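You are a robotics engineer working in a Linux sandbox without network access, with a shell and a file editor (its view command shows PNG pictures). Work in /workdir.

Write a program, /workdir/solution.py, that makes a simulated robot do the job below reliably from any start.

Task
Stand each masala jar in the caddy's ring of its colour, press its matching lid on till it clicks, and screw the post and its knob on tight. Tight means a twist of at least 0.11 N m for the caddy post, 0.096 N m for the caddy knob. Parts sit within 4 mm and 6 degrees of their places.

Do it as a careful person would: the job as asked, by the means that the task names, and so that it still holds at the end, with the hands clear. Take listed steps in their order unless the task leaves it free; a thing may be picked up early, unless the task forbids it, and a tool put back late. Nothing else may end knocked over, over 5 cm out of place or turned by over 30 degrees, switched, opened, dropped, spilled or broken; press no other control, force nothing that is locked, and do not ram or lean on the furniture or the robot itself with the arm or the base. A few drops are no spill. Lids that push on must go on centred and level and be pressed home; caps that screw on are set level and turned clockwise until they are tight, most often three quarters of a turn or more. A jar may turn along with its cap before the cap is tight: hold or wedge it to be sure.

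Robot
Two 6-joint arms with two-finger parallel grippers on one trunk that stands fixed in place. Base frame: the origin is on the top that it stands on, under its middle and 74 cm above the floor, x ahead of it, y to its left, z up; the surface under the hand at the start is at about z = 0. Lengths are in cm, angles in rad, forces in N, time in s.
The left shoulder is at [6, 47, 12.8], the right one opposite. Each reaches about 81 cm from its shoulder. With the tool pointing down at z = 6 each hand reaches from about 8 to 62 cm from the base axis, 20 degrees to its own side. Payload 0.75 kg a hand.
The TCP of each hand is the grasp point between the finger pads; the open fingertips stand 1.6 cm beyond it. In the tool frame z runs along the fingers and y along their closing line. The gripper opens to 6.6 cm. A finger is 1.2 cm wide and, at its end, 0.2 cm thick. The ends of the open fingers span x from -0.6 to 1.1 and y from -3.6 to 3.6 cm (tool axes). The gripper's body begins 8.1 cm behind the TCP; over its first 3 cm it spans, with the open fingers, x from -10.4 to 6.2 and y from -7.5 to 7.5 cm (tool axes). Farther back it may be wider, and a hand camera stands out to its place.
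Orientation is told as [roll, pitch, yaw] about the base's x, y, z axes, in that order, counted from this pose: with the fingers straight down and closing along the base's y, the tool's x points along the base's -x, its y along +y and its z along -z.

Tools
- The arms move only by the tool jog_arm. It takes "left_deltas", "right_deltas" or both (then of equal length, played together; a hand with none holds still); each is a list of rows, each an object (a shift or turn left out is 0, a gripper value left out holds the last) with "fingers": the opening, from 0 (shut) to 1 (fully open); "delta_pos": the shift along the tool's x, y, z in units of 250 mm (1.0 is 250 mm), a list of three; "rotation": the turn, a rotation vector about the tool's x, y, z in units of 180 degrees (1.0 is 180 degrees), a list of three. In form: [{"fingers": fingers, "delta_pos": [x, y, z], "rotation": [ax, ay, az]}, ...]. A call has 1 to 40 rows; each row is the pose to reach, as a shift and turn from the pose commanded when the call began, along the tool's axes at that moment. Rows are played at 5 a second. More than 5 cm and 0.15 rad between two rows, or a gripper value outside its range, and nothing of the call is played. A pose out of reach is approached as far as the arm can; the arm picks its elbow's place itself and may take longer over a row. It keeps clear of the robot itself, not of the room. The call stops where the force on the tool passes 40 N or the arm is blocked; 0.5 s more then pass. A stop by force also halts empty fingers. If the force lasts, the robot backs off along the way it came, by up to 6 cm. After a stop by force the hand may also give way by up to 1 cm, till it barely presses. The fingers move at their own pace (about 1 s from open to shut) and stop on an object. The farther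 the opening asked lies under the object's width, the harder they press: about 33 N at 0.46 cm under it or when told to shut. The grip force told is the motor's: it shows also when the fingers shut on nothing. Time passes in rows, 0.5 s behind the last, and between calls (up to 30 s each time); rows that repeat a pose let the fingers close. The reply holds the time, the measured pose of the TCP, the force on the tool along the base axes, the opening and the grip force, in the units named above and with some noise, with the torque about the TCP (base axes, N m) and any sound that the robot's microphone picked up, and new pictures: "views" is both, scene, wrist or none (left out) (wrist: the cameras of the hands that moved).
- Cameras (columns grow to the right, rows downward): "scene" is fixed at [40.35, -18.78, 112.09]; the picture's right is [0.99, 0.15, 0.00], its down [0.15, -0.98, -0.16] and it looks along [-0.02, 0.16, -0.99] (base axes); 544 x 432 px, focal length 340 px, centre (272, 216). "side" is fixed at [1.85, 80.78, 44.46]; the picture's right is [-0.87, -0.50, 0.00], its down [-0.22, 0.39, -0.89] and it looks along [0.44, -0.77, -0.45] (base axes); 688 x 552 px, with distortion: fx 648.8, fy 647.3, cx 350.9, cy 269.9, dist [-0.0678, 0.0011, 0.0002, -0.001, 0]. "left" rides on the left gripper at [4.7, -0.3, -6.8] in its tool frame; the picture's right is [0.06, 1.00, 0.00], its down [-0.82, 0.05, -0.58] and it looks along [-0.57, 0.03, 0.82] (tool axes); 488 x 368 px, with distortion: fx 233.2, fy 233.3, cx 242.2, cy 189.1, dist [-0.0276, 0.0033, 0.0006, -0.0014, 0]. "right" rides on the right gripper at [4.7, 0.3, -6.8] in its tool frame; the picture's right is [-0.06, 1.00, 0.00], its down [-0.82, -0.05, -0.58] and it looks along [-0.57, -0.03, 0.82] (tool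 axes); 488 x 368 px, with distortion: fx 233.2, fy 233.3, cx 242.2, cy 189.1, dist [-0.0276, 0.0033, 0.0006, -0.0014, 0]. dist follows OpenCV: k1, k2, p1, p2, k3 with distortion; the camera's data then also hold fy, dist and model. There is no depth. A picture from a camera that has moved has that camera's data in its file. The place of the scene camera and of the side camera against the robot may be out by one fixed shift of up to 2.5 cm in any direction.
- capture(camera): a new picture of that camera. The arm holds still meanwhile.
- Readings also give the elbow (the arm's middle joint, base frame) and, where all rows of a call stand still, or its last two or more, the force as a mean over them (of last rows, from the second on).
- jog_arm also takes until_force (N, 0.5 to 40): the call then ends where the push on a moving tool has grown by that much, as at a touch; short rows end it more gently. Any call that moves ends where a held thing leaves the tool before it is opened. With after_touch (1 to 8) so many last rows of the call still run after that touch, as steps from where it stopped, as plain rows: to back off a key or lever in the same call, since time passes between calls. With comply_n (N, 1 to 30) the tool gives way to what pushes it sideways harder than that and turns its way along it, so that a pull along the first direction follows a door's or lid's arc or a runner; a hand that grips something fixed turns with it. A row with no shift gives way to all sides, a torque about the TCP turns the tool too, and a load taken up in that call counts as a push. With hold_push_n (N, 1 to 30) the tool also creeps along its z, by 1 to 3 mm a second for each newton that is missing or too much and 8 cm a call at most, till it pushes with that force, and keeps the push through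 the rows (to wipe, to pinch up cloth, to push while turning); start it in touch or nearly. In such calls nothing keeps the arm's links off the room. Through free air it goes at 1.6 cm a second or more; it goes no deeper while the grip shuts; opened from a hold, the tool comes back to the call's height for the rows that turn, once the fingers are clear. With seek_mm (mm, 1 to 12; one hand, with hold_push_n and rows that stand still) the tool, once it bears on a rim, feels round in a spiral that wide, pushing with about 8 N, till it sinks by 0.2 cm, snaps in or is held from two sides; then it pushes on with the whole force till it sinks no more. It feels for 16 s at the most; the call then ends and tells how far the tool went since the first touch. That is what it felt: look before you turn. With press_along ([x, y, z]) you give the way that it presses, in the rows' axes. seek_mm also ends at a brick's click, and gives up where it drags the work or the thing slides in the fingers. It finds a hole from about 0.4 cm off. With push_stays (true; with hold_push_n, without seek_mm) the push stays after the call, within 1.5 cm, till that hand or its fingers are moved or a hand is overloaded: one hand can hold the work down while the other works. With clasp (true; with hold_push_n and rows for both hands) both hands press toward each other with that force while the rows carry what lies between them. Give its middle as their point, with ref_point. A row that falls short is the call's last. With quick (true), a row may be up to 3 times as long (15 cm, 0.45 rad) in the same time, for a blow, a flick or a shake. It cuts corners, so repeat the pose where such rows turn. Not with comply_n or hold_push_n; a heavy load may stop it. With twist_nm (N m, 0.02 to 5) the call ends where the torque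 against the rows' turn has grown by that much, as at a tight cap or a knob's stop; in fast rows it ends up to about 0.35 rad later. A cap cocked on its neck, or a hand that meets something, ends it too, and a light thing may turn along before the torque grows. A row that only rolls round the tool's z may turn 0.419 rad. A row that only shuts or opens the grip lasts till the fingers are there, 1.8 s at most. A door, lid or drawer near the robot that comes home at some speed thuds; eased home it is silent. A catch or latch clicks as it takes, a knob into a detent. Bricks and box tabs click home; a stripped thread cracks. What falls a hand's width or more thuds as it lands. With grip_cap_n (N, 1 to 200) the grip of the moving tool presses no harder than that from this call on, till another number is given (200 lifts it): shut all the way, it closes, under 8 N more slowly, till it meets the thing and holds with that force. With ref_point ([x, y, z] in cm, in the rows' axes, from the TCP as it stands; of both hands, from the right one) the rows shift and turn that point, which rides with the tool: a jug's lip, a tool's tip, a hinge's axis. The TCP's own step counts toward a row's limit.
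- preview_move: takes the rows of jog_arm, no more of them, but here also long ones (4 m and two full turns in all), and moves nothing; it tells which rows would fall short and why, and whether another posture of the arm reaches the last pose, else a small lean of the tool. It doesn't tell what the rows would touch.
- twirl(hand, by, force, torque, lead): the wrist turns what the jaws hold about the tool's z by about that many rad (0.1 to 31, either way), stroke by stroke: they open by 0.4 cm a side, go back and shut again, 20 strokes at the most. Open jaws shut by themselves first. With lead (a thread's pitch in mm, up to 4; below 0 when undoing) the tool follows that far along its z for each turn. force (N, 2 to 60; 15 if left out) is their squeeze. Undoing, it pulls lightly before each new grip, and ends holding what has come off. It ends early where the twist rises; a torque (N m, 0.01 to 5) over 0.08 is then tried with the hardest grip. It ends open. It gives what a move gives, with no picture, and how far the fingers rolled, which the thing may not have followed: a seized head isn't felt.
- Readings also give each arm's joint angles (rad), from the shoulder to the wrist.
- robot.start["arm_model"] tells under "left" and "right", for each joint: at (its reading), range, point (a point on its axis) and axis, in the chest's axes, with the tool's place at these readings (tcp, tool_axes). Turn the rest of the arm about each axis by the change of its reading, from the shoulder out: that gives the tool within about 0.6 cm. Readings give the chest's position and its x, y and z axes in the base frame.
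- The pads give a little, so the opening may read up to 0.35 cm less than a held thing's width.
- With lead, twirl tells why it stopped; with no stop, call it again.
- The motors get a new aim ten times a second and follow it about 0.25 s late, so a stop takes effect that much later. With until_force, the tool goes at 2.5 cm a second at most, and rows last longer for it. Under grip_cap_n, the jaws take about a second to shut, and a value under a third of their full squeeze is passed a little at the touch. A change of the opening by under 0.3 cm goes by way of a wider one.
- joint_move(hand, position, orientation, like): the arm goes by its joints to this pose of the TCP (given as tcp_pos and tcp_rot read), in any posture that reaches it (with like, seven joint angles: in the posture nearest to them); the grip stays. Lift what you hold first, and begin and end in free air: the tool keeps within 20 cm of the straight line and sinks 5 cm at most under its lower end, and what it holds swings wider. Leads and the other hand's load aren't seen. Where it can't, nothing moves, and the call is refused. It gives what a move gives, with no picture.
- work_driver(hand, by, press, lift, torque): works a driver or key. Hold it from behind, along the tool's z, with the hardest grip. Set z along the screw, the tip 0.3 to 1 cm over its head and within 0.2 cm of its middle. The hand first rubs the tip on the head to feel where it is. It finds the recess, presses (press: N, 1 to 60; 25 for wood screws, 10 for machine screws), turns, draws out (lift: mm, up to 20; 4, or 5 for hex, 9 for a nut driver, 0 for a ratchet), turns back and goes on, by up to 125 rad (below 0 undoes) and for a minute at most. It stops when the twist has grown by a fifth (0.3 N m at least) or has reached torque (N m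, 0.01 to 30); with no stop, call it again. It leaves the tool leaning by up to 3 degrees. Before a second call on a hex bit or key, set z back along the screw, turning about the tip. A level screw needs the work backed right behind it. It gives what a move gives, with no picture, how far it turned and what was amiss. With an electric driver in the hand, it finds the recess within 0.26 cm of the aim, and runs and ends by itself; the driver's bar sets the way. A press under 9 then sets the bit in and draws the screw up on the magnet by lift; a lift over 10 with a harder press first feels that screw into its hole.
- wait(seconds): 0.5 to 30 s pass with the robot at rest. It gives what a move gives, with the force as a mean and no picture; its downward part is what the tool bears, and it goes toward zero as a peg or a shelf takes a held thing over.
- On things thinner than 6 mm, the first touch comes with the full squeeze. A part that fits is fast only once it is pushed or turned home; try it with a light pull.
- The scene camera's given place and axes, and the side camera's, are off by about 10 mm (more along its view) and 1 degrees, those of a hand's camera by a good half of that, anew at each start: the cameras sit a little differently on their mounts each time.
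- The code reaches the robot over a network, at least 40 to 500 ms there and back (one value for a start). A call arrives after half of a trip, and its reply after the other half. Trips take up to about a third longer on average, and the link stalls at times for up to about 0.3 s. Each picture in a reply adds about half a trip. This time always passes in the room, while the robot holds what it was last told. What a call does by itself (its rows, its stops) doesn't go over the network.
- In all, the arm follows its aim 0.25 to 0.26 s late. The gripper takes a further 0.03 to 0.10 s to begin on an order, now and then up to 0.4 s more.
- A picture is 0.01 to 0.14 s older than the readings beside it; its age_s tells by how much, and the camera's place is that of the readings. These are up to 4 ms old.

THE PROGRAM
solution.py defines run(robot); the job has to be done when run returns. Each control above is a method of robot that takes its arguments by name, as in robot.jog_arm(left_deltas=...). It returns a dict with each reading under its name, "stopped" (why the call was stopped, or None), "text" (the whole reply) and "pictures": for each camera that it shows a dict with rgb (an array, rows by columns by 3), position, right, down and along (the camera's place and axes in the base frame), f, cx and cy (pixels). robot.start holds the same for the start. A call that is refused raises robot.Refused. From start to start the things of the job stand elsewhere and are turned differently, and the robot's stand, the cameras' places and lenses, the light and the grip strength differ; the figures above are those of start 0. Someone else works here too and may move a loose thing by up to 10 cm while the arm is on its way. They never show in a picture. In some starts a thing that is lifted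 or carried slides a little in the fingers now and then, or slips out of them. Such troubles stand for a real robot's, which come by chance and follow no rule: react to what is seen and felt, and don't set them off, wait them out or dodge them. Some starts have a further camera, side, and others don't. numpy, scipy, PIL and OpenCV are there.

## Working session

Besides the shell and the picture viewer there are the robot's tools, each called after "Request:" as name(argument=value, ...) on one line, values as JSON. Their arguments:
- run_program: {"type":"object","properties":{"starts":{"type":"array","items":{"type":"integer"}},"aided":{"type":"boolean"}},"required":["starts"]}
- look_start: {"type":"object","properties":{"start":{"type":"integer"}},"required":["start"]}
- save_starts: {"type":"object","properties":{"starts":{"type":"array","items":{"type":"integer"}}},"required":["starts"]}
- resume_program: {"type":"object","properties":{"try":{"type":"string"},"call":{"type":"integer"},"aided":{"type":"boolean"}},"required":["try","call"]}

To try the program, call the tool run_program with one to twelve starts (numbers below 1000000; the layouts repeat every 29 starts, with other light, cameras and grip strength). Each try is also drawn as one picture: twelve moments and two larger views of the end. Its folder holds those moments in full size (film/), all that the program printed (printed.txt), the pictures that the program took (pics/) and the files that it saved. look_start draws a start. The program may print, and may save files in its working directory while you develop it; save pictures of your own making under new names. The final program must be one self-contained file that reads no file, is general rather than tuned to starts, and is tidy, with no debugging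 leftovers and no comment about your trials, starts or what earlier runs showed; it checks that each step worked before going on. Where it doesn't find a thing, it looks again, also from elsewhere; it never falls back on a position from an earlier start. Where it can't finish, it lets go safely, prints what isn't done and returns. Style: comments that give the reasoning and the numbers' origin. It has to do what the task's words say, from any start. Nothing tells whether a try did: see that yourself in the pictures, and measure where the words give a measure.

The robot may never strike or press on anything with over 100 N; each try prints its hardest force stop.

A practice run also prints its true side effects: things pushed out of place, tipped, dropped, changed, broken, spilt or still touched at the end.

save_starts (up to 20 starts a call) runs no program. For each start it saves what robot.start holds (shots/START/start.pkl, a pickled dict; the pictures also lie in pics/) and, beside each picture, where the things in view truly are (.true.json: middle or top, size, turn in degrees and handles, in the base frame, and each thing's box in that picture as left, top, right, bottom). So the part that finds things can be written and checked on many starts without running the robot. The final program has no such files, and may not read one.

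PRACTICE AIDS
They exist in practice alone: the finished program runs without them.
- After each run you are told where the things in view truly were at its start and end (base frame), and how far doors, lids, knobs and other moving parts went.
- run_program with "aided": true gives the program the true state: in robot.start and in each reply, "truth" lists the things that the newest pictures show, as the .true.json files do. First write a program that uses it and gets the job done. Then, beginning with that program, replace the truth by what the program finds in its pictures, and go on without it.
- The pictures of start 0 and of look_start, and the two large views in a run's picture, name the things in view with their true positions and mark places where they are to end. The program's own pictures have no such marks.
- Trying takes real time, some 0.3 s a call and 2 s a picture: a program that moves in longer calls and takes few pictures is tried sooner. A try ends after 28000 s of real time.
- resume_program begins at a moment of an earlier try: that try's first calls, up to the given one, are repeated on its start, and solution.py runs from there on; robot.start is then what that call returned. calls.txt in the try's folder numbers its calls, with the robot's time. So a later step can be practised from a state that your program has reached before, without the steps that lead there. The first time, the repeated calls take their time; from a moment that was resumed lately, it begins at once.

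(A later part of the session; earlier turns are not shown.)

```bash
cd /workdir; sed -n 1,330p src/g_job.py
```

```text
# ---------------------------------------------------------------- looking for things

# Poses from which an arm's camera covers its half of the table: bearing from the shoulder (toward
# the middle), distance, height, turn and lean of the tool.  The elbow stays clear of the walls.
OVERVIEW = [(1.2, 38, 30, -1.2, -0.4), (0.2, 43, 30, -1.6, -0.4), (0.3, 29, 30, -2, -0.4), (0.2, 28, 30, 0, -0.2),
            (0.2, 47, 26, 0, 0), (0, 38, 30, 1.2, -0.4), (-0.2, 28, 30, 2, -0.4), (0.8, 33, 30, 1.6, -0.4)]

# What a way may begin and end with: a rise to get over things, a draw toward the shoulder to get round the card.
RISES, DRAWS = (0, 2, 4, 6, 9, 13, 19), (0, 7, 16)

# For each shape: the height of its seat above what it is mounted on (caddy, jar, caddy, post),
# how far above the seat it first touches, the height of its foot when carried over the caddy
# (at least 1 cm more than SAG above what stands there), and the shape that takes it.
SEATS = {JAR: (1.2, 1.6, 11.2, RING), LID: (5.9, 0.5, 13.7, JAR),
         POST: (1.79, 1.3, 14.3, HUB), KNOB: (10.5, 1.05, 16.9, POST)}
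THREADS = {POST: 0.33, KNOB: 0.57}   # how far they sink while they are turned, at 1 mm a turn
TIGHT = 0.24   # N m: twice what the task asks, as the reading is in doubt by 0.05 and more


class Job:
    def __init__(self, robot):
        self.robot, self.bench = robot, None
        self.arms = [Arm(robot, side) for side in SHOULDER]

    def get_ready(self):
        """Find the caddy, calibrate each arm on it and find the parts."""
        _, place, axes = max((search_caddy(View(self.robot.start["pictures"][camera]), np.array([36, 0, 0]), 21)
                              for camera in ("left", "right", "scene")), key=lambda found: found[0])
        self.arms[1].swing(*self.parking(self.arms[1]))
        for count, arm in enumerate(self.arms * 3):
            place, axes = self.calibrate(arm, place, axes)
            arm.swing(*self.parking(arm))
            arm.parked = True
            if count > 0 and self.align():
                break
        else:
            raise Trouble("the two arms do not agree on where the caddy is")
        self.bench = Bench(self.arms[0].caddy[0])
        finds = []
        for nudge in (0, 1):   # a part that is not known for sure could be knocked over
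            left, right = (self.overview(arm, nudge) for arm in self.arms)
            self.bench.wall = find_wall(left + right, self.bench.middle) - 0.5
            finds += self.finds(self.arms[0], left) + self.finds(self.arms[1], right)
            if self.allot(finds, self.bench.parts) > 0.5:
                break

    def align(self):
        """An arm alone cannot tell the offset of its first joint.  The caddy lies where the two
        arms' distances meet; they must then agree on its turn, or it was moved meanwhile."""
        left, right = (apart(arm.caddy[0], arm.shoulder) for arm in self.arms)
        x, y, _ = SHOULDER["left"]
        across = (right ** 2 - left ** 2) / (4 * y)
        place = np.array([x + np.sqrt(max(left ** 2 - (y - across) ** 2, 0)), across, 0])
        offsets = [bearing(place - arm.shoulder) - bearing(arm.caddy[0] - arm.shoulder) for arm in self.arms]
        turns = [about_z(offset) @ arm.caddy[1] for offset, arm in zip(offsets, self.arms)]
        if np.abs(offsets).max() > 0.1 or abs(bearing(turns[0].T @ turns[1][:, 0])) > 0.03:
            return False
        for arm, offset, axes in zip(self.arms, offsets, turns):
            arm.offsets[0] += offset
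            arm.caddy = place + arm.caddy[0] * UP, axes
        return True

    @staticmethod
    def calibrate(arm, place, axes):
        """Calibrate an arm; if that fails, look for the caddy anew, from elsewhere each time."""
        for twist in (0.4, -0.4, None):
            try:
                arm.calibrate(place, axes)
                return arm.caddy
            except Trouble as trouble:
                if twist is None:
                    raise
                print(f"Looking for the caddy again: {trouble}.")
            arm.offsets, arm.mount = np.zeros(6), arm.given_mount
            yaw = bearing([36, 0, 0] - arm.shoulder)
            view = arm.swing(arm.shoulder * [1, 1, 0] + 42 * heading(yaw) + 28 * UP, tool_axes(yaw + twist, 0.2),
                             look=True)
            _, place, axes = search_caddy(view, np.array([36, 0, 0]), 24)

    def overview(self, arm, nudge=0.0):
        """Views that cover this arm's half of the table."""
        self.use(arm)
        inward, views = -np.sign(arm.shoulder[1]), []
        for direction, distance, height, twist, lean in OVERVIEW:
            yaw = inward * (direction + 0.2 * nudge)
            pose = arm.within_reach(arm.shoulder * [1, 1, 0] + (distance + 5 * nudge) * heading(yaw) + height * UP,
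                                    tool_axes(yaw + inward * twist, lean))
            views.append(arm.swing(*pose, look=True) if views else self.travel(arm, *pose, fingers=OPEN, look=True))
        return views

    def half(self, arm):
        """Two corners of the layer in which things lie on this arm's half of the table."""
        inward = -np.sign(arm.shoulder[1])
        sides = sorted([8 * inward, self.bench.middle[1] - 63 * inward])
        return np.array([3, sides[0], 0.5]), np.array([self.bench.wall, sides[1], 4])

    def finds(self, arm, views):
        """What stands on this arm's half of the table: score, shape, place and colour misses."""
        views = [view.without(self.mounted(arm)) for view in views]
        return [(score, shape, place, colour_misses(views, arm.white, shape, place))
                for score, shape, place in scan(views, list(SEATS), *self.half(arm))
                if score > 0.4 and self.bench.is_table(place)]

    def allot(self, finds, parts):
        """Share out the finds among the parts by shape and colour, each find once; returns the
        weakest score among the parts."""
        finds = [find for find in finds if not any(
            other[0] > find[0] + 0.06 * (other[1] is not find[1]) and apart(other[2], find[2]) < 3 for other in finds)]
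        costs = np.full((len(parts), len(finds) + len(parts)), -0.3)   # a part may also stay unfound
        for i, part in enumerate(parts):
            for j, (score, shape, place, misses) in enumerate(finds):
                miss = misses[COLOURS.index(part.colour)] if part.colour else 0
                fits = shape is part.shape and part.is_like(misses)
                stayed = part.place is not None and apart(part.place, place) < 2
                costs[i, j] = 0.5 * miss - score - 0.2 * stayed + 0.12 * part.blanks_at(place) if fits else 1
        shares = [(parts[i], finds[j]) for i, j in zip(*linear_sum_assignment(costs)) if j < len(finds)]
        for part, (_, _, place, _) in shares:
            part.place, part.axes = place, LEVEL
        return min(find[0] for _, find in shares) if len(shares) == len(parts) > 0 else 0

    def locate(self, arm, views, part, low, high):
        """Find a part that may have fallen, also onto other things; tells whether it shows."""
        shape, hidden = part.shape, self.hiding(self.mounted(arm)[1:])
        guesses = rummage(views, shape, part.colour, low, high, self.bench.could_rest)
        fits = [fit_outline(views, shape.outline, *guess, [0.3, 0.3, 0.3, 0.1, 0.1, 0.1], hidden=hidden)
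                for guess in [*guesses, (self.goal_of(arm, part), LEVEL)]]
        for fit in sorted(fits, key=lambda fit: -fit.support * fit.count * 0.8 ** part.blanks_at(fit.place)):
            if (fit.support > 0.55 + 0.1 * part.blanks_at(fit.place)
                    and fit.count > 25 * shape.radius + 6 * shape.height
                    and self.bench.could_rest(shape, fit.place, fit.axes[:, 2])
                    and part.is_like(colour_misses(views, arm.white, shape, fit.place, fit.axes))):
                part.place, part.axes = fit.place, tipped(fit.axes[:, 2]) if tilt(fit.axes) > 0.1 else LEVEL
                part.fast = shape in THREADS and np.linalg.norm(fit.place - self.goal_of(arm, part)) < 0.8
                return True
        return False

    def search(self, part):
        """Look for a part: from three sides round its last place, then over the whole table, and
        if need be a second time from other poses."""
        last = self.bench.middle if part.place is None else part.place * [1, 1, 0]
        arms = sorted(self.arms, key=lambda arm: apart(arm.shoulder, last))
        part.lost = part.fast = False
        self.use(arms[0])
        views = [self.look_over(arms[0], last, attempt, fingers=OPEN) for attempt in range(3)]
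        part.place = None
        if self.locate(arms[0], views, part, last - [13, 13, 0], last + 13):
            return
        for nudge, arm in itertools.product((0, 1), arms):
            views = self.overview(arm, nudge)
            self.allot(self.finds(arm, views), [p for p in self.bench.parts if p.seat is None and (
                p.place is None or p.stands and p.place[1] * arm.shoulder[1] > 0)])
            if part.place is not None or self.locate(arm, views, part, *self.half(arm)):
                return
        raise Trouble(f"the {part.name} is not to be seen")

    def spot(self, arm, part, view):
        """Measure a part in a close view.  One that stands on the table may have been moved by 13 cm."""
        if part.fast:
            guesses = [self.goal_of(arm, part) + 0.2 * UP] * self.measure_caddy(arm, view)
        elif part.stands:
            others = [p.place for p in self.bench.parts if p is not part and p.place is not None]
            guesses = [place for score, _, place in scan([view], [part.shape], part.place - 13, part.place + 13)[:6]
                       if score > 0.35 and self.bench.is_table(place) and all(apart(place, p) > 2.5 for p in others)]
            guesses = sorted([*guesses, part.place], key=lambda place: apart(place, part.place) > 1.5)
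        else:
            guesses = [part.place]
        for place in guesses:
            fit = self.refit(arm, part, view, place, 0.5)
            # In the card's shadow, only half of the black knob's outline shows.
            if (fit.support > (0.38 if part.shape is KNOB else 0.5) and fit.count > 25
                    and part.is_like(colour_misses([view], arm.white, part.shape, fit.place, fit.axes))):
                part.place, part.axes = fit.place, tipped(fit.axes[:, 2])
                return True
        return False

    def refit(self, arm, part, view, place, doubt):
        """Fit a part to a view, near a place."""
        swing = 0 if part.stands or part.fast else 0.05
        return fit_outline([view], part.shape.outline, place, part.axes, [doubt, doubt, doubt / 2, swing, swing, swing],
                           (8, 6, 5, 4, 3, 2, 2), None if part.stands else self.hiding(self.mounted(arm)[1:]))

    def mounted(self, arm, caddy=None):
        """Shape, place and axes of the caddy's pieces and all that stands in it, as this arm measures them."""
        place, axes = caddy or arm.caddy
        pieces = [(PLATE, np.zeros(3)), (HUB, PLATE.height * UP)] + [(RING, ring + PLATE.height * UP) for ring in RINGS]
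        pieces += [(part.shape, part.seat) for part in self.bench.parts if part.seat is not None]
        return [(shape, place + axes @ seat, axes) for shape, seat in pieces]

    @staticmethod
    def hiding(things):
        """A test of which points some things hide from an eye."""
        def hidden(eye, points):
            covered = np.zeros(len(points), bool)
            for shape, place, axes in things:
                covered |= shape.blocks(axes.T @ (eye - place), (points - place) @ axes, 0.1)
            return covered
        return hidden

    def fit_caddy(self, arm, view, place, axes, in_front):
        """Fit the caddy, with all that is mounted in it, to a view."""
        things, outline = self.mounted(arm, (place, axes)), []
        for own in things:
            points, tangents = own[0].outline(axes.T @ (view.eye - own[1]), 0.4)
            points = own[1] + points @ axes.T
            shown = ~self.hiding([thing for thing in [*things[1:], *in_front] if thing is not own])(view.eye, points)
            outline.append(np.hstack([(points[shown] - place) @ axes, tangents[shown]]))
        outline = np.hsplit(np.vstack(outline), 2)
        return fit_outline([view], lambda eye: outline, place, axes, [0.4, 0.4, 0.2, 0, 0, 0.03], WIDE)

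    def measure_caddy(self, arm, view, in_front=()):
        """Find the caddy in a view, where it was or within 12 cm of there; tells whether it shows."""
        tops = [RING_TOP if self.bench.part(JAR, colour).seat is None else SEATS[JAR][0] + JAR.height
                for colour in COLOURS]
        if arm.load:
            in_front = [(arm.load.shape, view.tcp + view.tool @ arm.foot, view.tool @ arm.load_axes)]
        behind = view.without(in_front)
        maps = colour_maps(behind)
        for moved, k in itertools.product((False, True), range(7)):
            if k == 0:
                place, axes = search_caddy(behind, arm.caddy[0], 12, tops)[1:] if moved else arm.caddy
            # Beyond 5 mm the edges lie outside the search windows, so six places round it are tried too.
            fit = self.fit_caddy(arm, view, place + 0.7 * (k > 0) * heading(k * np.pi / 3), axes, in_front)
            # Its outline is the same every 45 degrees, so the colours have to agree as well.
            colours = ring_score(view, maps, np.tile(fit.place, (8, 1)),
                                 turn(np.arange(8)[:, None] * np.pi / 4 * UP) @ fit.axes, tops)
            if fit.support > 0.45 and fit.count > 30 and colours[0] > 0.6 * colours.max():
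                self.caddy_at(arm, fit.place, fit.axes)
                return True
        return False

    def caddy_at(self, arm, place, axes):
        """Note the caddy's pose.  The other arm keeps its own measure unless the caddy was moved."""
        for other in self.arms:
            if other is arm or apart(other.caddy[0], place) > 0.8 or abs(bearing(other.caddy[1].T @ axes[:, 0])) > 0.04:
                other.caddy = place, axes
        self.bench.caddy = place
        for part in self.bench.parts:
            if part.seat is not None:
                part.place = place + axes @ part.seat

    def look_over(self, arm, place, attempt, **options):
        """A view of a place from well above it; each attempt looks from another side."""
        yaw = bearing(place - arm.shoulder) + (0, 0.9, -0.9)[attempt % 3]
        return self.travel(arm, *self.roomy(arm, place * [1, 1, 0] - 5 * heading(yaw) + 25 * UP, tool_axes(yaw)),
                           look=True, **options)

    def find_caddy(self, arm):
        if not any(self.measure_caddy(arm, self.look_over(arm, arm.caddy[0], attempt)) for attempt in range(3)):
            raise Trouble("the caddy is not to be seen")

    def measure_load(self, arm, view, first=False):
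        """See how the part sits in the fingers now.  It may have slid or swung between the pads,
        but it stays midway between them and square to them."""
        shape = arm.load.shape
        if not arm.holds:
            raise Trouble(f"the {arm.load.name} is not in the fingers, which read {arm.opening} cm")
        own, hidden = arm.own_view(), self.hiding(self.mounted(arm)[1:])
        pinch = shape.pinch * UP   # the fit runs in the tool frame, about the pinched point

        def fit(outline, start, slid, swung, slack, windows=WIDE):
            def centred(eye):
                points, tangents = outline(eye + pinch)
                return points - pinch, tangents

            return fit_outline([own], centred, start.place - slid * view.tool[2], about_y(swung) @ start.axes,
                               [slack[0], 0.02, slack[1], slack[2] / 5, slack[2], 0], windows,
                               lambda eye, points: hidden(view.eye, view.tcp + points @ view.tool.T))

        last = Fit(arm.foot + arm.load_axes @ pinch, arm.load_axes)
        slides = sorted(np.arange(-1, shape.height - shape.pinch + 0.3, 0.5), key=abs)
        margin = 0 if first else 0.1   # of support: a pose that was measured is not given up lightly
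        if shape in THREADS:
            # The knob's round outline shows no swing; the post's foot does, but not over the hub's rim.
            best = max((fit(shape.sharp_outline, last, slid, 0, (0.07 if first else 0.02, 0.3, 0)) for slid in slides),
                       key=lambda found: found.support - margin * (np.linalg.norm(found.place - last.place) > 0.3))
            if first and shape is POST:
                best = max((fit(shape.outline, best, 0, swung, (0.1, 0.1, 0.05), WIDE[3:]) for swung in (0, -0.1, 0.1)),
                           key=lambda found: found.support)
        else:
            best = fit(shape.outline, last, 0, 0, (0.01, 0.01, 0.003), (2, 2))
            needed = best.support + margin
            for swung, slid in itertools.product((0, -0.15, 0.15), slides):
                if best.support < 0.75 or first and swung == slid == 0:
                    moved = fit(shape.outline, last, slid, swung, (0.3, 0.3, 0.1))
                    if moved.support > max(needed, best.support):
                        best = moved
        if best.support < 0.4:
            raise Trouble(f"the {arm.load.name} does not show in the fingers as it should")
        arm.foot, arm.load_axes = best.place - best.axes @ pinch, best.axes
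        return shape, view.tcp + view.tool @ arm.foot, view.tool @ arm.load_axes

    # ------------------------------------------------------------ moving

    @staticmethod
    def parking(arm):
        return arm.shoulder * [1, 1, 0] + [30, 0, 23], tool_axes(0)

    def use(self, arm):
        """Get the other arm out of this one's way (both, for None)."""
        for other in self.arms:
            if other is not arm and not other.parked:
                self.travel(other, *self.parking(other))
            other.parked = other is not arm

    def park(self):
        self.use(None)

    def roomy(self, arm, tcp, axes):
        """The pose nearest to this one that is within reach and has 2 cm of room."""
        poses = [arm.within_reach(tcp + shift, axes)
                 for shift in np.mgrid[-9:10:3, -9:10:3, 0:7:3].reshape(3, -1).T]
        room = self.bench.arm_room(arm, poses, OPEN, None)
        return poses[np.argmax(np.minimum(room, 2) - [0.05 * np.linalg.norm(pose[0] - tcp) for pose in poses])]

    def travel(self, arm, tcp, axes, **options):
        """Go up, across and down, by the least detour that leaves 2 cm of room."""
        if arm.adrift:
            arm.anchor()
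        ends = [arm.to_true(*arm.aim), (tcp, axes)]

        def corner(end, rise, draw=0):
            top, axes = arm.within_reach(end[0] + rise * UP, end[1]) if rise else end
            draw = np.clip(apart(top, arm.shoulder) - 32, 0, draw)   # nearer, the wrist runs out of bend
            return top - draw * heading(bearing(top - arm.shoulder)), axes

        best = (np.inf,)
        for detour in sorted(itertools.product(RISES, RISES, DRAWS, DRAWS), key=sum):
            if best[0] <= 0.03 * sum(detour):
```

```bash
cd /workdir; sed -n 330,762p src/g_job.py
```

```text
            if best[0] <= 0.03 * sum(detour):
                break
            first, last = map(corner, ends, detour)
            corners = [first, *(corner(*way) for way in zip(ends, detour, detour[2:]) if way[2]), last]
            # The arm follows late and cuts corners, so it stays a row longer in each.
            route = [pose for a, b in zip(corners, corners[1:]) for pose in [a, *arm.arc(a, b)]]
            # 2.5 cm of doubt cover the gaps between rows and the places known only roughly.
            lack = np.maximum(2 - self.bench.arm_room(arm, route, OPEN, arm.load, 2.5, arm.load_points()), 0)
            best = min(best, (np.linalg.norm(lack) + 0.03 * sum(detour), detour, route), key=lambda way: way[0])
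        _, detour, route = best
        up, down = ([corner(end, rise / 2)] if rise > 5 else [] for end, rise in zip(ends, detour))
        return arm.move(*up, route[0], *route, route[-1], *down, (tcp, axes), **options)

    @staticmethod
    def upright(arm, axes):
        """The tool axes nearest to these in which the held part stands upright."""
        return turn(np.cross(axes @ arm.load_axes[:, 2], UP)) @ axes

    # ------------------------------------------------------------ picking up and putting down

    def seat_of(self, part):
        """Where the part's foot belongs, in the caddy's frame."""
        base = self.bench.base(part)
        below = base.seat if base else RINGS[COLOURS.index(part.colour)] if part.colour else np.zeros(3)
        return below + SEATS[part.shape][0] * UP

    def goal_of(self, arm, part):
        return arm.caddy[0] + arm.caddy[1] @ self.seat_of(part)

    def seat_grips(self, arm, part):
        goal = self.goal_of(arm, part)
        if part.shape not in THREADS:
            costs, yaws = grips(self.bench, arm, part, goal, SEATS[part.shape][2] - 3 - goal[2])
            return costs + 100 * (LEANS > 0.6), yaws
        costs, yaws = grips(self.bench, arm, part, goal, 3)   # the spare reach is needed for rolling
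        return costs + 40 * np.abs(LEANS), yaws   # a leaning wrist is bad at screwing

    def plan(self, part):
        """The arm, lean and two yaws for the part's next trip, and the waiting spot if it has to
        change hands or grip on the way.  A part keeps its lean from one end of a trip to the other."""
        if part.fast:   # it only has to be gripped again where it is
            _, arm, k, yaws = min(((costs.min(), arm, costs.argmin(), yaws) for arm in self.arms
                                   for costs, yaws in [self.seat_grips(arm, part)]), key=lambda plan: plan[0])
            return arm, LEANS[k], yaws[k], yaws[k], None
        spot = self.bench.free_spot(part)
        picks, seats, waits = ([find(arm) for arm in self.arms] for find in (
            lambda arm: grips(self.bench, arm, part, part.place, 6, part.axes),
            lambda arm: self.seat_grips(arm, part), lambda arm: grips(self.bench, arm, part, spot, 6)))
        second_trip = 2 + min((wait[0] + seat[0]).min() for wait, seat in zip(waits, seats))
        plans = []
        for arm, pick, seat, wait in zip(self.arms, picks, seats, waits):
            for end, extra, place in [(seat, 0, None), (wait, second_trip, spot)]:
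                costs = pick[0] + end[0] + extra
                k = costs.argmin()
                plans.append((costs[k], arm, LEANS[k], pick[1][k], end[1][k], place))
        best = min(plans, key=lambda plan: plan[0])
        if best[0] > 30:
            part.lost = True   # perhaps it was seen wrongly
            raise Trouble(f"no hand can get at the {part.name} and its seat")
        return best[1:]

    def pick(self, arm, part, hold):
        """Grip a part; hold is the tool's axes against it.  Returns False if it is not as planned for."""
        shape, planned, point = part.shape, part.place, pinch_point(part.shape)
        tcp, axes = look_pose(shape, part.place, part.axes @ hold, part.axes)
        view = self.travel(arm, *arm.within_reach(tcp, axes), fingers=OPEN, look=True)
        if not self.spot(arm, part, view):
            view = self.travel(arm, *self.roomy(arm, tcp - 13 * axes[:, 2], axes), look=True)
            if not self.spot(arm, part, view):
                part.miss(planned)
            return False
        if apart(part.place, planned) > 3:
            return False
        axes, over = part.axes @ hold, headroom(shape, part.axes)
        arm.move(arm.within_reach(*grip_pose(shape, part.place + (over + 1.5) * UP, axes, part.axes)),
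                 fingers=gape(shape.width))
        fit = self.refit(arm, part, arm.steer(point, part.pinch + over * UP, axes, look=True), part.place, 0.2)
        if fit.support < 0.33:
            return False
        part.place, part.axes = fit.place, tipped(fit.axes[:, 2])
        arm.centre(point, part.pinch, axes, 0.3)
        arm.steer(point, part.pinch + 0.6 * UP, axes)
        for step in range(2):
            if arm.push < 12 and (step == 0 or arm.at(point)[2] > part.pinch[2] + 0.2):   # 12 N: it bears on something
                arm.steer(point, part.pinch, axes)
        if arm.at(point)[2] > part.pinch[2] + (2.5 if shape is POST else 0.6):   # the post's shaft is long
            part.barred.append(axes)
            raise Trouble(f"the fingers do not get down to the {part.name}")
        arm.centre(point, part.pinch, axes, 0.15, 2)
        self.grip(arm, part)
        near = ARM_BASE + 1.5 + shape.radius - apart(part.place, arm.shoulder)
        if near > 0:   # a part that rubs up along the arm's base would jam
            tcp, axes = arm.to_true(*arm.aim)
            arm.move((tcp + 1.2 * UP + near * heading(bearing(part.place - arm.shoulder)), axes))
        return True

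    @staticmethod
    def grip(arm, part):
        arm.move(fingers=0)
        if abs(arm.opening - part.shape.width) > 0.4:
            part.miss(part.place)
            raise Trouble(f"the fingers shut to {arm.opening} cm, which is not the {part.name}'s width")
        tcp, axes = arm.pose
        arm.load, arm.foot = part, axes.T @ (part.place - tcp) * [1, 0, 1]
        arm.load_axes, part.axes = axes.T @ part.axes, LEVEL

    def let_go(self, arm):
        """Open, draw the fingers clear of the part and look at it."""
        part, shape = arm.load, arm.load.shape
        part.place = arm.at(arm.foot)
        threaded = shape in THREADS   # their height shows best from between the fingers
        close = arm.move(fingers=gape(shape.width), look=threaded)
        arm.load = None
        _, (tcp, axes) = way = arm.rise(shape.height - shape.pinch + 2.5)
        return arm.move(*way, arm.within_reach(tcp - 4 * axes[:, 2], axes), look=not threaded) or close

    def put_down(self, arm, spot, axes):
        """Stand the held part on the table."""
        part = arm.load
        view = self.travel(arm, spot + 3 * UP - axes @ arm.foot, axes, look=True)
        try:
            self.measure_load(arm, view, first=True)
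        except Trouble:   # a part that shows badly is set down as it was gripped
            if not arm.holds:
                raise
        axes = self.upright(arm, axes)
        for gap in (1.0, 0.2, -0.15):
            arm.steer(arm.foot, arm.at(arm.foot) * [1, 1, 0] + gap * UP, axes)
        self.spot(arm, part, self.let_go(arm))

    # ------------------------------------------------------------ mounting

    def base_of(self, arm, part):
        """The mounted thing that takes the part, and all the others that may hide it."""
        shape, things = SEATS[part.shape][3], self.mounted(arm)[1:]
        base = min((thing for thing in things if thing[0] is shape), key=lambda t: apart(t[1], self.goal_of(arm, part)))
        return base, [thing for thing in things if thing is not base]

    def vantage(self, arm, axes):
        """Where to stop with the load so that the camera sees most of what takes it, and from close by."""
        (shape, place, _), others = self.base_of(arm, arm.load)
        over = place * [1, 1, 0] + SEATS[arm.load.shape][2] * UP - axes @ arm.foot
        poses = [arm.within_reach(over + shift, axes) for shift in np.mgrid[-8:9:2, -8:9:2, 0:1].reshape(3, -1).T]
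        rooms = self.bench.arm_room(arm, poses, arm.opening, arm.load, 0, arm.load_points())
        own, scores = arm.own_view(), []
        for (tcp, _), room in zip(poses, rooms):
            eye = tcp + axes @ arm.mount[0]
            points = shape.outline(eye - place, 0.5)[0]
            points = place + points[points[:, 2] > 0.7 * min(shape.height, 9) - 1.5]   # its upper part counts
            load = arm.load.shape, tcp + axes @ arm.foot, axes @ arm.load_axes
            shown = sample(own.clear, own.project((points - tcp) @ axes)) > 0.5
            shown &= ~self.hiding([load, *others])(eye, points)
            scores.append(shown.mean() - 0.02 * apart(tcp, over) - 0.02 * apart(eye, place) - max(1.5 - room, 0))
        for _ in range(arm.load.troubles):   # a new attempt looks from elsewhere
            taken = poses[np.argmax(scores)][0]
            scores = [score - 0.3 * (apart(tcp, taken) < 5) for score, (tcp, _) in zip(scores, poses)]
        return poses[np.argmax(scores)]

    def follow_caddy(self, arm, view):
        """Measure the caddy round the held part.  The trip's plan holds for small changes only."""
        planned, shows = self.goal_of(arm, arm.load), self.measure_caddy(arm, view)
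        if apart(self.goal_of(arm, arm.load), planned) > 2.5:
            raise Trouble("the caddy has been moved")
        return shows

    def seating_axes(self, arm, axes, goal):
        """The tool axes for seating the held part.  They are not the planned ones if it has swung."""
        axes = self.upright(arm, axes)
        if arm.stretch(goal + 2 * UP - axes @ arm.foot, axes, FULL_REACH) > 0:
            raise Trouble(f"the {arm.load.name} cannot reach its seat as it is held")
        return axes

    def bring_over(self, arm, axes):
        """Carry the held part to just above its seat; returns the seat's place and the tool's axes."""
        part = arm.load
        _, entry, carried, _ = SEATS[part.shape]
        view = self.travel(arm, *self.vantage(arm, axes), look=True)
        load = self.measure_load(arm, view, first=True)
        if not self.follow_caddy(arm, view):
            self.find_caddy(arm)
            raise Trouble("the caddy did not show where it was")
        # Jars have 2 mm of play in their rings, so what takes the part is measured by itself.
        (shape, place, _), others = self.base_of(arm, part)
        fit = fit_outline([view], shape.outline, place, LEVEL, [0.2, 0.2, 0.03, 0, 0, 0],
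                          (8, 6, 4, 3, 2, 2), self.hiding([*others, load]))
        goal = self.goal_of(arm, part) + (fit.place - place) * [1, 1, 0] * (fit.support > 0.45)
        seat, axes = arm.caddy[1].T @ (goal - arm.caddy[0]), self.seating_axes(arm, axes, goal)
        arm.move(*(arm.within_reach(goal * [1, 1, 0] + height * UP - axes @ arm.foot, axes)
                   for height in np.linspace(carried, goal[2] + entry + SAG + 0.3, 4)[[0, 0, 1, 2, 3]]))
        for _ in range(3):   # once more if the part has slid on the way down
            foot, view = arm.foot, arm.steer(arm.foot, goal + (entry + 1.1) * UP, axes, look=True)
            self.measure_load(arm, view)
            # The calibration shifts by some millimetres with the posture; the caddy shows by how much.
            if self.follow_caddy(arm, view):
                goal = arm.caddy[0] + arm.caddy[1] @ seat
            axes = self.seating_axes(arm, axes, goal)
            if part.fast or np.linalg.norm(arm.foot - foot) < 0.3:   # a sagging arm can click a lid on early
                break
        arm.steer(arm.foot, goal + (entry + 0.4) * UP, axes)
        if arm.centre(arm.foot, goal, axes, 0.06 if part.shape in THREADS else 0.1) > 0.5 and not part.fast:
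            raise Trouble(f"the {part.name} does not get over its seat")
        return goal, axes

    @staticmethod
    def bear_down(arm, over, axes, floor, push=5):
        """Lower the held part in steps of about 4 N till it bears the push, or has passed the floor.
        Each step mends the sideways drift of the one before."""
        for _ in range(7):
            if arm.push < push and arm.at(arm.foot)[2] > floor:
                arm.steer(arm.foot, np.r_[over[:2], arm.at(arm.foot)[2] - 0.5], axes)

    def stand_jar(self, arm, goal, axes):
        """Lower the jar into its ring; if it meets the rim, lift it and try 1.5 mm to each side."""
        for k in range(5):
            over = goal + 0.15 * (k > 0) * heading(bearing(arm.shoulder - goal) + k * np.pi / 2)
            if k:
                arm.steer(arm.foot, over + (SEATS[JAR][1] + 0.4) * UP, axes)
            self.bear_down(arm, over, axes, goal[2] + 0.15, 7)
            if arm.at(arm.foot)[2] < goal[2] + 0.5:
                return
        raise Trouble(f"the {arm.load.name} rests on its ring's rim")

    def press_lid(self, arm, goal, axes):
        """Press in steps of 2 to 4 N till the click is heard, which takes up to 20 N."""
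        arm.steer(arm.foot, goal + 0.15 * UP, axes)
        over = goal + 0.1 * heading(bearing(arm.shoulder - goal))   # each step bends the arm outward by 1 mm
        for _ in range(14):
            if arm.push < 26:
                arm.steer(arm.foot, np.r_[over[:2], arm.at(arm.foot)[2] - 0.5], axes)
        if not arm.load.fast:
            raise Trouble(f"the {arm.load.name} did not click")

    def find_thread(self, arm, goal, axes):
        """Lower the part onto its stud.  The hole is found within 1 mm only; a part that rests on
        the stud's tip slides in when it is turned to and fro under a light push."""
        sunk = goal[2] + (SEATS[arm.load.shape][1] + THREADS[arm.load.shape]) / 2   # between tip and thread
        for k in range(18):
            over = goal + 0.06 * np.sqrt(k) * heading(2.4 * k)   # a sunflower spiral, out to 2.5 mm
            arm.centre(arm.foot, over, axes, 0.06, 1)
            self.bear_down(arm, over, axes, sunk)
            if arm.at(arm.foot)[2] < sunk:
                self.bear_down(arm, arm.at(arm.foot), axes, goal[2] - 0.3)
                # It may just have slid in the fingers, and would fall over when they open.
                _, foot, _ = self.measure_load(arm, arm.move(look=True))
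                if foot[2] < sunk and apart(foot, goal) < 0.4 and arm.push > 2:
                    arm.load.fast = True
                    return axes
                break
            axes = about_z(-arm.roll(arm.foot, axes, 0.5 if k % 2 else -0.5)) @ axes
        raise Trouble(f"the {arm.load.name} did not find its stud")

    @staticmethod
    def turn_room(arm, point, axes, sense):
        """How far the hand can roll about a point of its frame, clockwise (1) or back (-1)."""
        aim, aim_axes = arm.to_true(*arm.aim)
        pivot, sag, angle = aim + aim_axes @ point, aim_axes @ axes.T, 0.0
        while angle < 5:
            turned = sag @ about_z(-sense * (angle + 0.1)) @ axes
            pose = pivot - turned @ point, turned
            if arm.stretch(*pose) > 0.2 or sense * inverse(arm.side, *pose)[5] > 2.5:
                break
            angle += 0.1
        return angle

    @staticmethod
    def draw_in(arm, axes):
        """A leaning wrist drags the caddy about with every stroke.  If an upright one cannot reach
        the held part, rather slide the caddy nearer once; a centimetre or two will do."""
        foot = arm.at(arm.foot)
        short = arm.stretch(*grip_pose(arm.load.shape, foot + 0.4 * UP, FINGERS_DOWN))
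        if short > 0:
            arm.centre(arm.foot, foot - (short + 0.5) * heading(bearing(foot - arm.shoulder)), axes, 0.2)

    def regrip(self, arm, goal):
        """Open, roll back, see where the part stands and grip it again, with the wrist upright."""
        part, shape, point = arm.load, arm.load.shape, pinch_point(arm.load.shape)
        part.place = arm.at(arm.foot)
        part.place[2] = goal[2] + np.clip(part.place[2] - goal[2], 0.1, THREADS[shape] - 0.1)
        arm.move(fingers=gape(shape.width))
        arm.load, axes = None, tool_axes(bearing(arm.pose[1][:, 1]) - np.pi / 2)
        pinch = (shape.pinch + 0.4) * UP   # the freed hand sags, and its pads must not miss the knob's head
        axes = about_z(-arm.roll(point, axes, -self.turn_room(arm, point, axes, -1),
                                 (arm.at(point) - part.place - pinch)[2])) @ axes
        fit = fit_close(arm.steer(point, part.place + pinch, axes, look=True), shape, part.place)
        if fit.support < 0.25:
            raise Trouble(f"the {part.name} does not stand on its stud")
        if fit.support > 0.4:
            part.place = fit.place
        self.caddy_at(arm, np.r_[part.place[:2], arm.caddy[0][2]], arm.caddy[1])   # turning drags it a little
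        for _ in range(4):
            if abs(arm.at(point) - part.place - pinch)[2] > 0.5 or tilt(-arm.pose[1]) > 0.02:
                arm.steer(point, part.place + pinch, axes)
        arm.centre(point, part.place, axes, 0.08, 3)
        self.grip(arm, part)
        return axes

    def tighten(self, arm, axes):
        """Creep on to the thread's end; returns whether the part is tight, and the tool's axes.

        Over the last half radian the thread's drag grows to 0.17 N m.  At its end the twist jumps
        by 0.25 N m a step, and near 0.45 N m the caddy would turn along although it is pushed down.
        """
        self.bear_down(arm, arm.at(arm.foot), axes, arm.at(arm.foot)[2] - 0.4)
        twists = []
        while len(twists) < 6 or len(twists) < 20 and np.median(twists[-3:]) > 0.05:
            axes = about_z(-arm.roll(arm.foot, axes, 0.03, rest=3)) @ axes
            twists.append(arm.twist)
            if arm.twist > TIGHT:
                return True, axes
        # The pads may slip first.  On the thin post a weak grip slips early; the knob's twist then
        # finishes it, as that passes through the post's thread as well.
        return sorted(twists)[-4] > (0.09 if arm.load.shape is POST else 0.18), axes

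    def screw(self, arm, goal, axes):
        """Turn the part stroke by stroke till its thread begins to drag, then tighten it."""
        part, turned = arm.load, 0
        while turned < 2 * np.pi * THREADS[part.shape] / 0.1 + 25:
            # A hand that pulled up would lighten the caddy, which would then turn along unfelt.
            self.bear_down(arm, arm.at(arm.foot), axes, arm.at(arm.foot)[2] - 0.4, 3.5)
            room = self.turn_room(arm, arm.foot, axes, 1)
            angle = arm.roll(arm.foot, axes, room, room / (2 * np.pi) * 0.1, twist_nm=0.09)   # 1 mm of pitch
            drags, turned = angle < room or arm.twist > 0.07, turned + max(angle, 2)
            self.draw_in(arm, about_z(-angle) @ axes)
            axes = self.regrip(arm, goal)
            if drags:
                tight, axes = self.tighten(arm, axes)
                if tight:
                    return
        raise Trouble(f"the {part.name} turns without getting tight")

    def check_seat(self, arm, part, view):
        """Measure the part against the caddy, and count it as mounted if it sits as the task asks."""
        for attempt in range(3):
            self.measure_caddy(arm, view, [(part.shape, part.place, LEVEL)])
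            others = [thing for thing in self.mounted(arm) if thing[0] is RING or apart(thing[1], part.place) > 3]
            fit = fit_outline([view], part.shape.outline, part.place, LEVEL, [0.2, 0.2, 0.2, 0.05, 0.05, 0],
                              (8, 6, 5, 4, 3, 2, 2), self.hiding(others))
            seat = arm.caddy[1].T @ (fit.place - arm.caddy[0])
            miss = seat - self.seat_of(part)
            if fit.support > 0.4 and np.linalg.norm(miss) < 0.4 and tilt(fit.axes) < np.radians(5):
                part.seat = seat - miss[2] * UP   # its height is better known from what it rests on
                return
            if attempt < 2:
                yaw = bearing(part.place - arm.shoulder) + (0.6, -0.6)[attempt]
                pose = look_pose(part.shape, part.place + 2 * UP, tool_axes(yaw, 0.25))
                view = self.travel(arm, *self.roomy(arm, *pose), fingers=OPEN, look=True)
        raise Trouble(f"the {part.name} seems to sit {np.linalg.norm(miss):.1f} cm and "
                      f"{np.degrees(tilt(fit.axes)):.0f} degrees off")

    # ------------------------------------------------------------ the whole job

    def trip(self, part):
        """Take a part to its seat, or to where the next trip can take it from."""
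        if part.place is None or part.lost:
            self.search(part)
        arm, lean, pick_yaw, end_yaw, spot = self.plan(part)
        self.use(arm)
        arm.errand, arm.lean, planned = part, lean, tool_axes(end_yaw, lean)
        if self.pick(arm, part, tool_axes(pick_yaw, lean)):
            if spot is None or part.fast:
                self.mount(arm, part, planned)
            else:
                self.put_down(arm, spot, planned)
        arm.errand = None

    def mount(self, arm, part, planned):
        if not part.fast:
            goal, axes = self.bring_over(arm, planned)
            if part.shape in THREADS:
                self.screw(arm, goal, self.find_thread(arm, goal, axes))
            else:
                (self.stand_jar if part.shape is JAR else self.press_lid)(arm, goal, axes)
        elif part.shape in THREADS:
            self.screw(arm, self.goal_of(arm, part), planned)
        self.check_seat(arm, part, self.let_go(arm))

    def recover(self):
        """After a trip that broke off: get the hand up and empty, with its part set down safely."""
        for arm in self.arms:
            if not (part := arm.errand):
                continue
            arm.move()
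            if arm.holds and not part.fast:
                arm.move(*arm.rise(np.clip(SEATS[part.shape][2] - arm.at(arm.foot)[2], 0, 3)))   # off its seat
                spot = self.bench.free_spot(part)
                yaw = grips(self.bench, arm, part, spot, 6)[1][np.abs(LEANS - arm.lean).argmin()]
                self.put_down(arm, spot, tool_axes(yaw, arm.lean))
            else:
                if part.fast:
                    part.place, part.axes = self.goal_of(arm, part), LEVEL
                elif arm.load:
                    part.place, part.lost = arm.at(arm.foot), True
                arm.load = None
                arm.move(fingers=gape(arm.opening))
                arm.move(*arm.rise(np.clip(22 - arm.pose[0][2], 0, 7)))
            arm.errand = None

    def assemble(self):
        order, base = self.order(), self.bench.base
        while due := [part for part in order if part.seat is None and part.trips < 16 and part.troubles < 8
                      and (not base(part) or base(part).seat is not None)]:
            # A part that keeps giving trouble waits till the others of its kind are out of its way.
            part = min(due, key=lambda part: (list(SEATS).index(part.shape), part.troubles // 3))
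            part.trips += 1
            try:
                self.recover()
                self.trip(part)
            except Trouble as trouble:
                part.troubles += 1
                print(f"Trying again: {trouble}.")

    def order(self):
        """Jars, lids, post, knob.  The rings that are hardest to reach come first, while a
        leaning hand still has room."""
        place, axes = self.arms[0].caddy
        colours = sorted(COLOURS, key=lambda colour: -min(
            apart(place + axes @ RINGS[COLOURS.index(colour)], shoulder) for shoulder in SHOULDER.values()))
        return ([self.bench.part(shape, colour) for shape in (JAR, LID) for colour in colours]
                + [self.bench.part(POST), self.bench.part(KNOB)])


def run(robot):
    job = Job(robot)
    for step in (job.get_ready, job.assemble, job.recover, job.park):
        try:
            step()
        except Trouble as trouble:
            print(f"Giving up: {trouble}.")
            if step == job.get_ready:
                print("Not done: all of the job.")
                return
    left = [part.name for part in job.bench.parts if part.seat is None]
    print(f"Not done: {', '.join(left)}." if left else "Done: jars, lids, post and knob are in place.")
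```

```bash
cd /workdir; cat dev/watch.py; cat dev/prev_exp.py; ls runs/057_start1015 | head -50; cat runs/057_start1015/printed.txt
```

```text
"""Development wrappers: log calls, fits and steps, draw overlays, write checkpoints."""
from harness import *
import sol, traceback
from sol import *
from dv import draw
STATE={}
def log(*a): print(*a,file=STATE['f'],flush=True)
def truth_of(part,p):
    T=[t for t in STATE['rec'].truth or [] if t['name'].endswith(part.shape.name)]
    if not T: return ''
    t=min(T,key=lambda t:apart(np.array(t['centre']),p)); return 'true %s tilt %s'%(t['centre'],t['tilt'])
def install(rec):
    STATE['rec']=rec; STATE['f']=open('detail.txt','w')
    if STATE.get('done'): return
    STATE['done']=True
    fo=sol.fit_outline
    def fit(views,outline,place,axes,slack,*a,**k):
        f=fo(views,outline,place,axes,slack,*a,**k); who=sys._getframe(1).f_code.co_name
        if who=='locate': STATE.setdefault('fits',[]).append(f)
        if who not in('match_rings','match_fingers','fit','<genexpr>','locate'):
            n=STATE['rec'].n; log('  [%d] fit %s: d %s turn %s sup %.2f n %d'%(n,who,f.place-place,np.degrees(turn_vector(f.axes@np.array(axes).T)),f.support,f.count))
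            v=views[0]; P=f.place+outline(f.axes.T@(v.eye-f.place))[0]@f.axes.T
            key=(n,id(v.rgb)); im=STATE['im'] if STATE.get('key')==key else None
            im=draw(v,P,2,(0,255,255) if who!='fit_caddy' else (255,255,0),im); STATE['key'],STATE['im']=key,im
            os.makedirs('ov',exist_ok=True); cv2.imwrite('ov/%03d.jpg'%n,im)
        return f
    sol.fit_outline=fit
    st=sol.Arm.steer
    def steer(self,point,goal,axes,**k):
        r=st(self,point,goal,axes,**k); m=self.at(point)-goal
        if m[2]<-50: m[2]+=99
        u=heading(bearing(goal-self.shoulder)); h=[l for l in self.reply['text'].split('\n') if 'heard' in l]
        log('  [%d] steer r %.2f t %.2f z %.2f ang %.3f F %s'%(STATE['rec'].n,m@u,m@np.cross(UP,u),m[2],np.linalg.norm(turn_vector(axes@self.pose[1].T)),self.reply[self.side+'_force']),*h)
        return r
    sol.Arm.steer=steer
    def wrapm(name):
        f=getattr(sol.Job,name)
        def g(self,*a,**k):
            rec=STATE['rec']; rec.tag=name
            log('[%d t=%s] %s'%(rec.n,max(x.reply['t'] for x in self.arms),name),*[getattr(x,'name',getattr(x,'side','')) for x in a])
            if name=='trip': pickle.dump(self,open('state_%d.pkl'%rec.n,'wb'))
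            try: r=f(self,*a,**k)
            except Trouble as e:
                log('  TROUBLE in',name,e); raise
            if name=='plan': log('  plan',r[0].side,'lean %.2f yaws %.2f %.2f'%r[1:4],'from',a[0].place,'wait',r[4])
            if name=='pick' and r: log('  width',a[0].opening,'grip',a[0].reply[a[0].side+'_grip_force'])
            if name=='find_thread': log('  on stud z %.2f'%(a[0].at(a[0].foot)[2]-a[1][2]))
            if name=='check_seat': log('  seat off',a[1].seat-self.seat_of(a[1]),'tilt %.1f'%np.degrees(tilt(a[1].axes)),truth_of(a[1],a[1].place))
            return r
        setattr(sol.Job,name,g)
    bo=sol.Job.bring_over
    def bring(self,arm,*a,**k):
        r=bo(self,arm,*a,**k); T=STATE['rec'].truth or []; sh=arm.load.shape
        c=[t for t in T if 'caddy' in t['name']]
        if sh is LID and c:
            g=np.array(c[0]['centre'])+(r[0]-arm.caddy[0]); lid=min([t for t in T if t['name'].endswith('lid')] or c,key=lambda t:apart(np.array(t['centre']),g)); jar=min([t for t in T if t['name'].endswith('jar')] or c,key=lambda t:apart(np.array(t['centre']),g))
            e=[x for x in STATE['seen'] if x[0]==arm.side][-1]
            log('  true lid-jar',np.array(lid['centre'])-jar['centre'],'thought',e[1]-r[0],'tilt',lid['tilt'])
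        return r
    sol.Job.bring_over=bring
    ml=sol.Job.measure_load; STATE['seen']=[]
    def mload(self,arm,*a,**k):
        f0,a0=arm.foot,arm.load_axes
        r=ml(self,arm,*a,**k); STATE['seen'].append((arm.side,r[1])); n=STATE['rec'].n; v=a[0]
        log('  [%d] load: d %s turn %s'%(n,arm.foot-f0,np.degrees(turn_vector(arm.load_axes@a0.T))),'foot',arm.foot,'at',r[1])
        im=draw(v,r[1]+r[0].outline(r[2].T@(v.eye-r[1]))[0]@r[2].T,2,(255,0,255)); STATE['key'],STATE['im']=(n,id(v.rgb)),im
        os.makedirs('ov',exist_ok=True); cv2.imwrite('ov/%03d.jpg'%n,im)
        return r
    sol.Job.measure_load=mload
    lc=sol.Job.locate
    def locate(self,arm,views,part,low,high):
        STATE['fits']=[]; t0=time.time(); r=lc(self,arm,views,part,low,high); n=STATE['rec'].n
        log('  [%d] locate %s %s %.1fs'%(n,part.name,r,time.time()-t0),' '.join('%.2f/%d'%(f.support,f.count) for f in STATE['fits']))
        f=max(STATE['fits'],key=lambda f:f.support); pl,ax=(part.place,part.axes) if r else (f.place,f.axes); mid=pl+ax[:,2]*part.shape.height/2
        log('     middle',mid,'tilt %.0f'%np.degrees(tilt(ax)),truth_of(part,mid))
        os.makedirs('ov',exist_ok=True); cv2.imwrite('ov/%03d_loc.jpg'%n,np.hstack([draw(v,pl+part.shape.outline(ax.T@(v.eye-pl))[0]@ax.T,1,(0,255,255) if r else (0,0,255)) for v in views[:4]]))
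        return r
    sol.Job.locate=locate
    rg=sol.Job.regrip
    def regrip(self,arm,goal):
        p=arm.load; log('  stroke end: tw %.3f z %.2f'%(arm.twist,arm.at(arm.foot)[2]-goal[2]),arm.reply['stopped']); r=rg(self,arm,goal); log('  regrip z %.2f width %.2f foot %s'%(p.place[2]-goal[2],arm.opening,arm.foot),[(t['centre'],t['yaw']) for t in STATE['rec'].truth or [] if 'caddy' in t['name']]); return r
    sol.Job.regrip=regrip
    rl=sol.Arm.roll
    def roll(self,point,axes,angle,*a,**k):
        r=rl(self,point,axes,angle,*a,**k)
        if self.load: log('  [%d] roll %.2f of %.2f tw %.3f'%(STATE['rec'].n,r,angle,self.twist))
        return r
    sol.Arm.roll=roll
    for n in ('trip','plan','pick','put_down','bring_over','stand_jar','press_lid','find_thread','screw','check_seat','search','recover','find_caddy'):
        if hasattr(sol.Job,n): wrapm(n)
sol.Shape.__reduce__=lambda s:(shape_named,(s.name,))
def shape_named(n): return getattr(sol,n.upper())
def resume(robot,run,n):
    rec,job=restore(robot,run,n); job.robot=rec
    for a in job.arms: a.robot=rec; a.clicked=False; a.picture=getattr(a,"picture",None)
    for a in job.arms: a.lean=getattr(a,'lean',None); a.errand=getattr(a,'errand',None); a.adrift=getattr(a,'adrift',False)
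    job.bench.wall=getattr(job.bench,"wall",74.)
    for p in job.bench.parts: p.fast=getattr(p,'fast',False); p.barred=getattr(p,'barred',[]); p.troubles=getattr(p,"troubles",0); p.blanks=getattr(p,"blanks",[]); p.lost=getattr(p,'lost',False); p.trips=getattr(p,'trips',0)
    install(rec); return rec,job
import sys; sys.path.insert(0,'/workdir/dev')
from watch import *
def run(robot):
    job=Job(robot); arm=job.arms[1]; arm.swing(*job.parking(arm)); g=np.random.default_rng(0); out=[]
    while len(out)<330:
        b=g.uniform(-.5,1.9); r=g.uniform(12,21); z=g.uniform(2.4,12); yaw=b+g.uniform(-2.5,2.5); lean=g.uniform(-.45,.55); w=g.choice([3.2,6.6])
        p=arm.shoulder*[1,1,0]+r*heading(b)+z*UP; ax=tool_axes(yaw,lean); q=inverse('right',p,ax)
        if not((q>JOINT_LOW+.1)&(q<JOINT_HIGH-.1)).all(): continue
        s,sa=arm.aim; way=[(arm.shoulder*[1,1,0]+30*heading(b)+20*UP,tool_axes(b)),(p+10*heading(b)+6*UP,ax),(p,ax)]
        rows=[{"delta_pos":(sa.T@(t-s)/25).tolist(),"rotation":(turn_vector(sa.T@a)/np.pi).tolist(),"fingers":w/6.6} for t,a in way]
        try: t=robot.preview_move(right_deltas=rows)['text']
        except robot.Refused as e: t='REFUSED '+str(e)
        out.append((p,ax,w,(b,r,z,yaw,lean),t))
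    pickle.dump(out,open('prev.pkl','wb'))
    for o in out[:4]: print(o[3],o[4][:400])
calls.txt
detail.txt
film
film.png
log0000.pkl
log0113.pkl
log0319.pkl
log0554.pkl
ov
pics
printed.txt
replies.txt
solution.py
state_102.pkl
state_121.pkl
state_139.pkl
state_158.pkl
state_175.pkl
state_195.pkl
state_214.pkl
state_230.pkl
state_233.pkl
state_234.pkl
state_250.pkl
state_270.pkl
state_287.pkl
state_30.pkl
state_306.pkl
state_318.pkl
state_333.pkl
state_348.pkl
state_352.pkl
state_355.pkl
state_358.pkl
state_361.pkl
state_364.pkl
state_439.pkl
state_454.pkl
state_51.pkl
state_71.pkl
state_89.pkl
Trying again: the fingers do not get down to the purple lid.
Trying again: the right arm fell short of its aim.
Trying again: no hand can get at the purple lid and its seat.
Trying again: no hand can get at the purple lid and its seat.
Trying again: no hand can get at the purple lid and its seat.
Trying again: no hand can get at the purple lid and its seat.
Trying again: no hand can get at the purple lid and its seat.
Trying again: no hand can get at the purple lid and its seat.
Not done: purple lid.
```

```bash
cd /workdir; grep -n "^\[23[0-9]\|^\[24[0-9]\|^\[25[0-9]" -A0 runs/057_start1015/detail.txt | head -40; awk '/^\[230 /,/^\[250 /' runs/057_start1015/detail.txt | cut -c1-220; grep -n "" runs/057_start1015/replies.txt | head -3 | cut -c1-400
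```

```text
338:[230 t=418.6] check_seat right yellow lid 
--
342:[230 t=418.6] recover
343:[230 t=418.6] trip purple lid
344:[230 t=418.6] plan purple lid
--
346:[230 t=418.6] pick right purple lid 
--
350:[233 t=428.0] recover
351:[233 t=428.0] trip purple lid
352:[233 t=428.0] plan purple lid
--
354:[233 t=428.0] pick right purple lid 
--
357:[234 t=432.5] recover
358:[234 t=432.5] trip purple lid
359:[234 t=432.5] plan purple lid
--
361:[234 t=432.5] pick right purple lid 
--
374:[244 t=452.4] recover
--
376:[247 t=455.7] recover
377:[250 t=458.5] trip purple lid
378:[250 t=458.5] plan purple lid
--
381:[250 t=458.5] recover
382:[250 t=458.5] trip red lid
383:[250 t=458.5] plan red lid
--
385:[253 t=472.6] pick left red lid 
--
392:[259 t=481.3] bring_over left 
[230 t=418.6] check_seat right yellow lid 
  [230] fit fit_caddy: d [ 0.021 -0.03   0.015] turn [-0.     0.    -0.047] sup 0.76 n 337
  [230] fit check_seat: d [-0.007 -0.079  0.052] turn [0.189 0.094 0.   ] sup 0.85 n 86
  seat off [ 0.051 -0.255  0.   ] tilt 0.0 
[230 t=418.6] recover
[230 t=418.6] trip purple lid
[230 t=418.6] plan purple lid
  plan right lean -0.15 yaws 0.26 -0.13 from [ 20.214 -45.735   0.2  ] wait None
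[230 t=418.6] pick right purple lid 
  [231] fit refit: d [ 0.164  0.054 -0.243] turn [0. 0. 0.] sup 0.85 n 80
  [233] steer r 0.08 t 0.09 z -0.10 ang 0.002 F [0.5, 0.3, 2.8]
  [233] fit refit: d [-0.358  0.047  0.007] turn [-0. -0. -0.] sup 0.08 n 6
[233 t=428.0] recover
[233 t=428.0] trip purple lid
[233 t=428.0] plan purple lid
  plan right lean -0.15 yaws 0.27 -0.13 from [ 19.779 -45.639  -0.043] wait None
[233 t=428.0] pick right purple lid 
  [234] fit refit: d [-0.37   0.979  0.264] turn [ 0. -0. -0.] sup 0.09 n 9
  [234] fit refit: d [ 0.081 -0.1   -0.283] turn [ 0. -0.  0.] sup 0.70 n 62
[234 t=432.5] recover
[234 t=432.5] trip purple lid
[234 t=432.5] plan purple lid
  plan right lean 0.70 yaws -2.57 1.73 from [ 18.146 -53.202  -0.083] wait [15.    0.08  0.  ]
[234 t=432.5] pick right purple lid 
  [235] fit refit: d [-0.178 -0.063 -0.212] turn [0. 0. 0.] sup 0.77 n 78
  [237] steer r 0.59 t 0.96 z 1.32 ang 0.017 F [1.5, 1.3, 0.7]
  [237] fit refit: d [-0.005 -0.048 -0.036] turn [ 0.  0. -0.] sup 0.78 n 73
  [238] steer r 0.56 t 0.98 z -0.01 ang 0.016 F [1.1, -0.3, 0.7]
  [239] steer r 0.55 t 0.98 z -0.02 ang 0.016 F [2.0, 0.1, 1.4]
  [240] steer r 0.54 t 0.98 z -0.02 ang 0.016 F [0.3, 0.8, 0.6]
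  [241] steer r 0.54 t 0.96 z -0.03 ang 0.016 F [1.7, -0.8, 0.8]
  [242] steer r 0.51 t 0.96 z 3.12 ang 0.016 F [1.3, 0.3, 1.0]
  [243] steer r 0.50 t 0.96 z 3.72 ang 0.016 F [1.3, -0.5, 0.0]
  [244] steer r 0.50 t 0.95 z 3.71 ang 0.016 F [0.8, -0.1, 1.5]
  TROUBLE in pick the fingers do not get down to the purple lid
  TROUBLE in trip the fingers do not get down to the purple lid
[244 t=452.4] recover
  TROUBLE in recover the right arm fell short of its aim
[247 t=455.7] recover
[250 t=458.5] trip purple lid
1:0 t=0.0  start {} | [32.92, -12.58, 24.38] [-0.011, 0.012, 0.006] F[0.6, 0.3, 0.1] T[0.0, 0.0, 0.0] w6.58 g0.0 | 
2:1 t=2.9  jog_arm {'right_deltas': 9} | [36.02, -47.18, 22.71] [0.014, 0.007, -0.005] F[4.8, -0.1, 2.8] T[-0.03, 0.05, -0.01] w6.58 g0.0 | 
3:2 t=4.5  jog_arm {'left_deltas': 5, 'views': 'wrist'} | [29.55, 6.79, 18.11] [-0.009, -0.009, 0.04] F[0.0, 0.7, 2.8] T[0.08, 0.11, 0.02] w6.6 g0.0 | 
```

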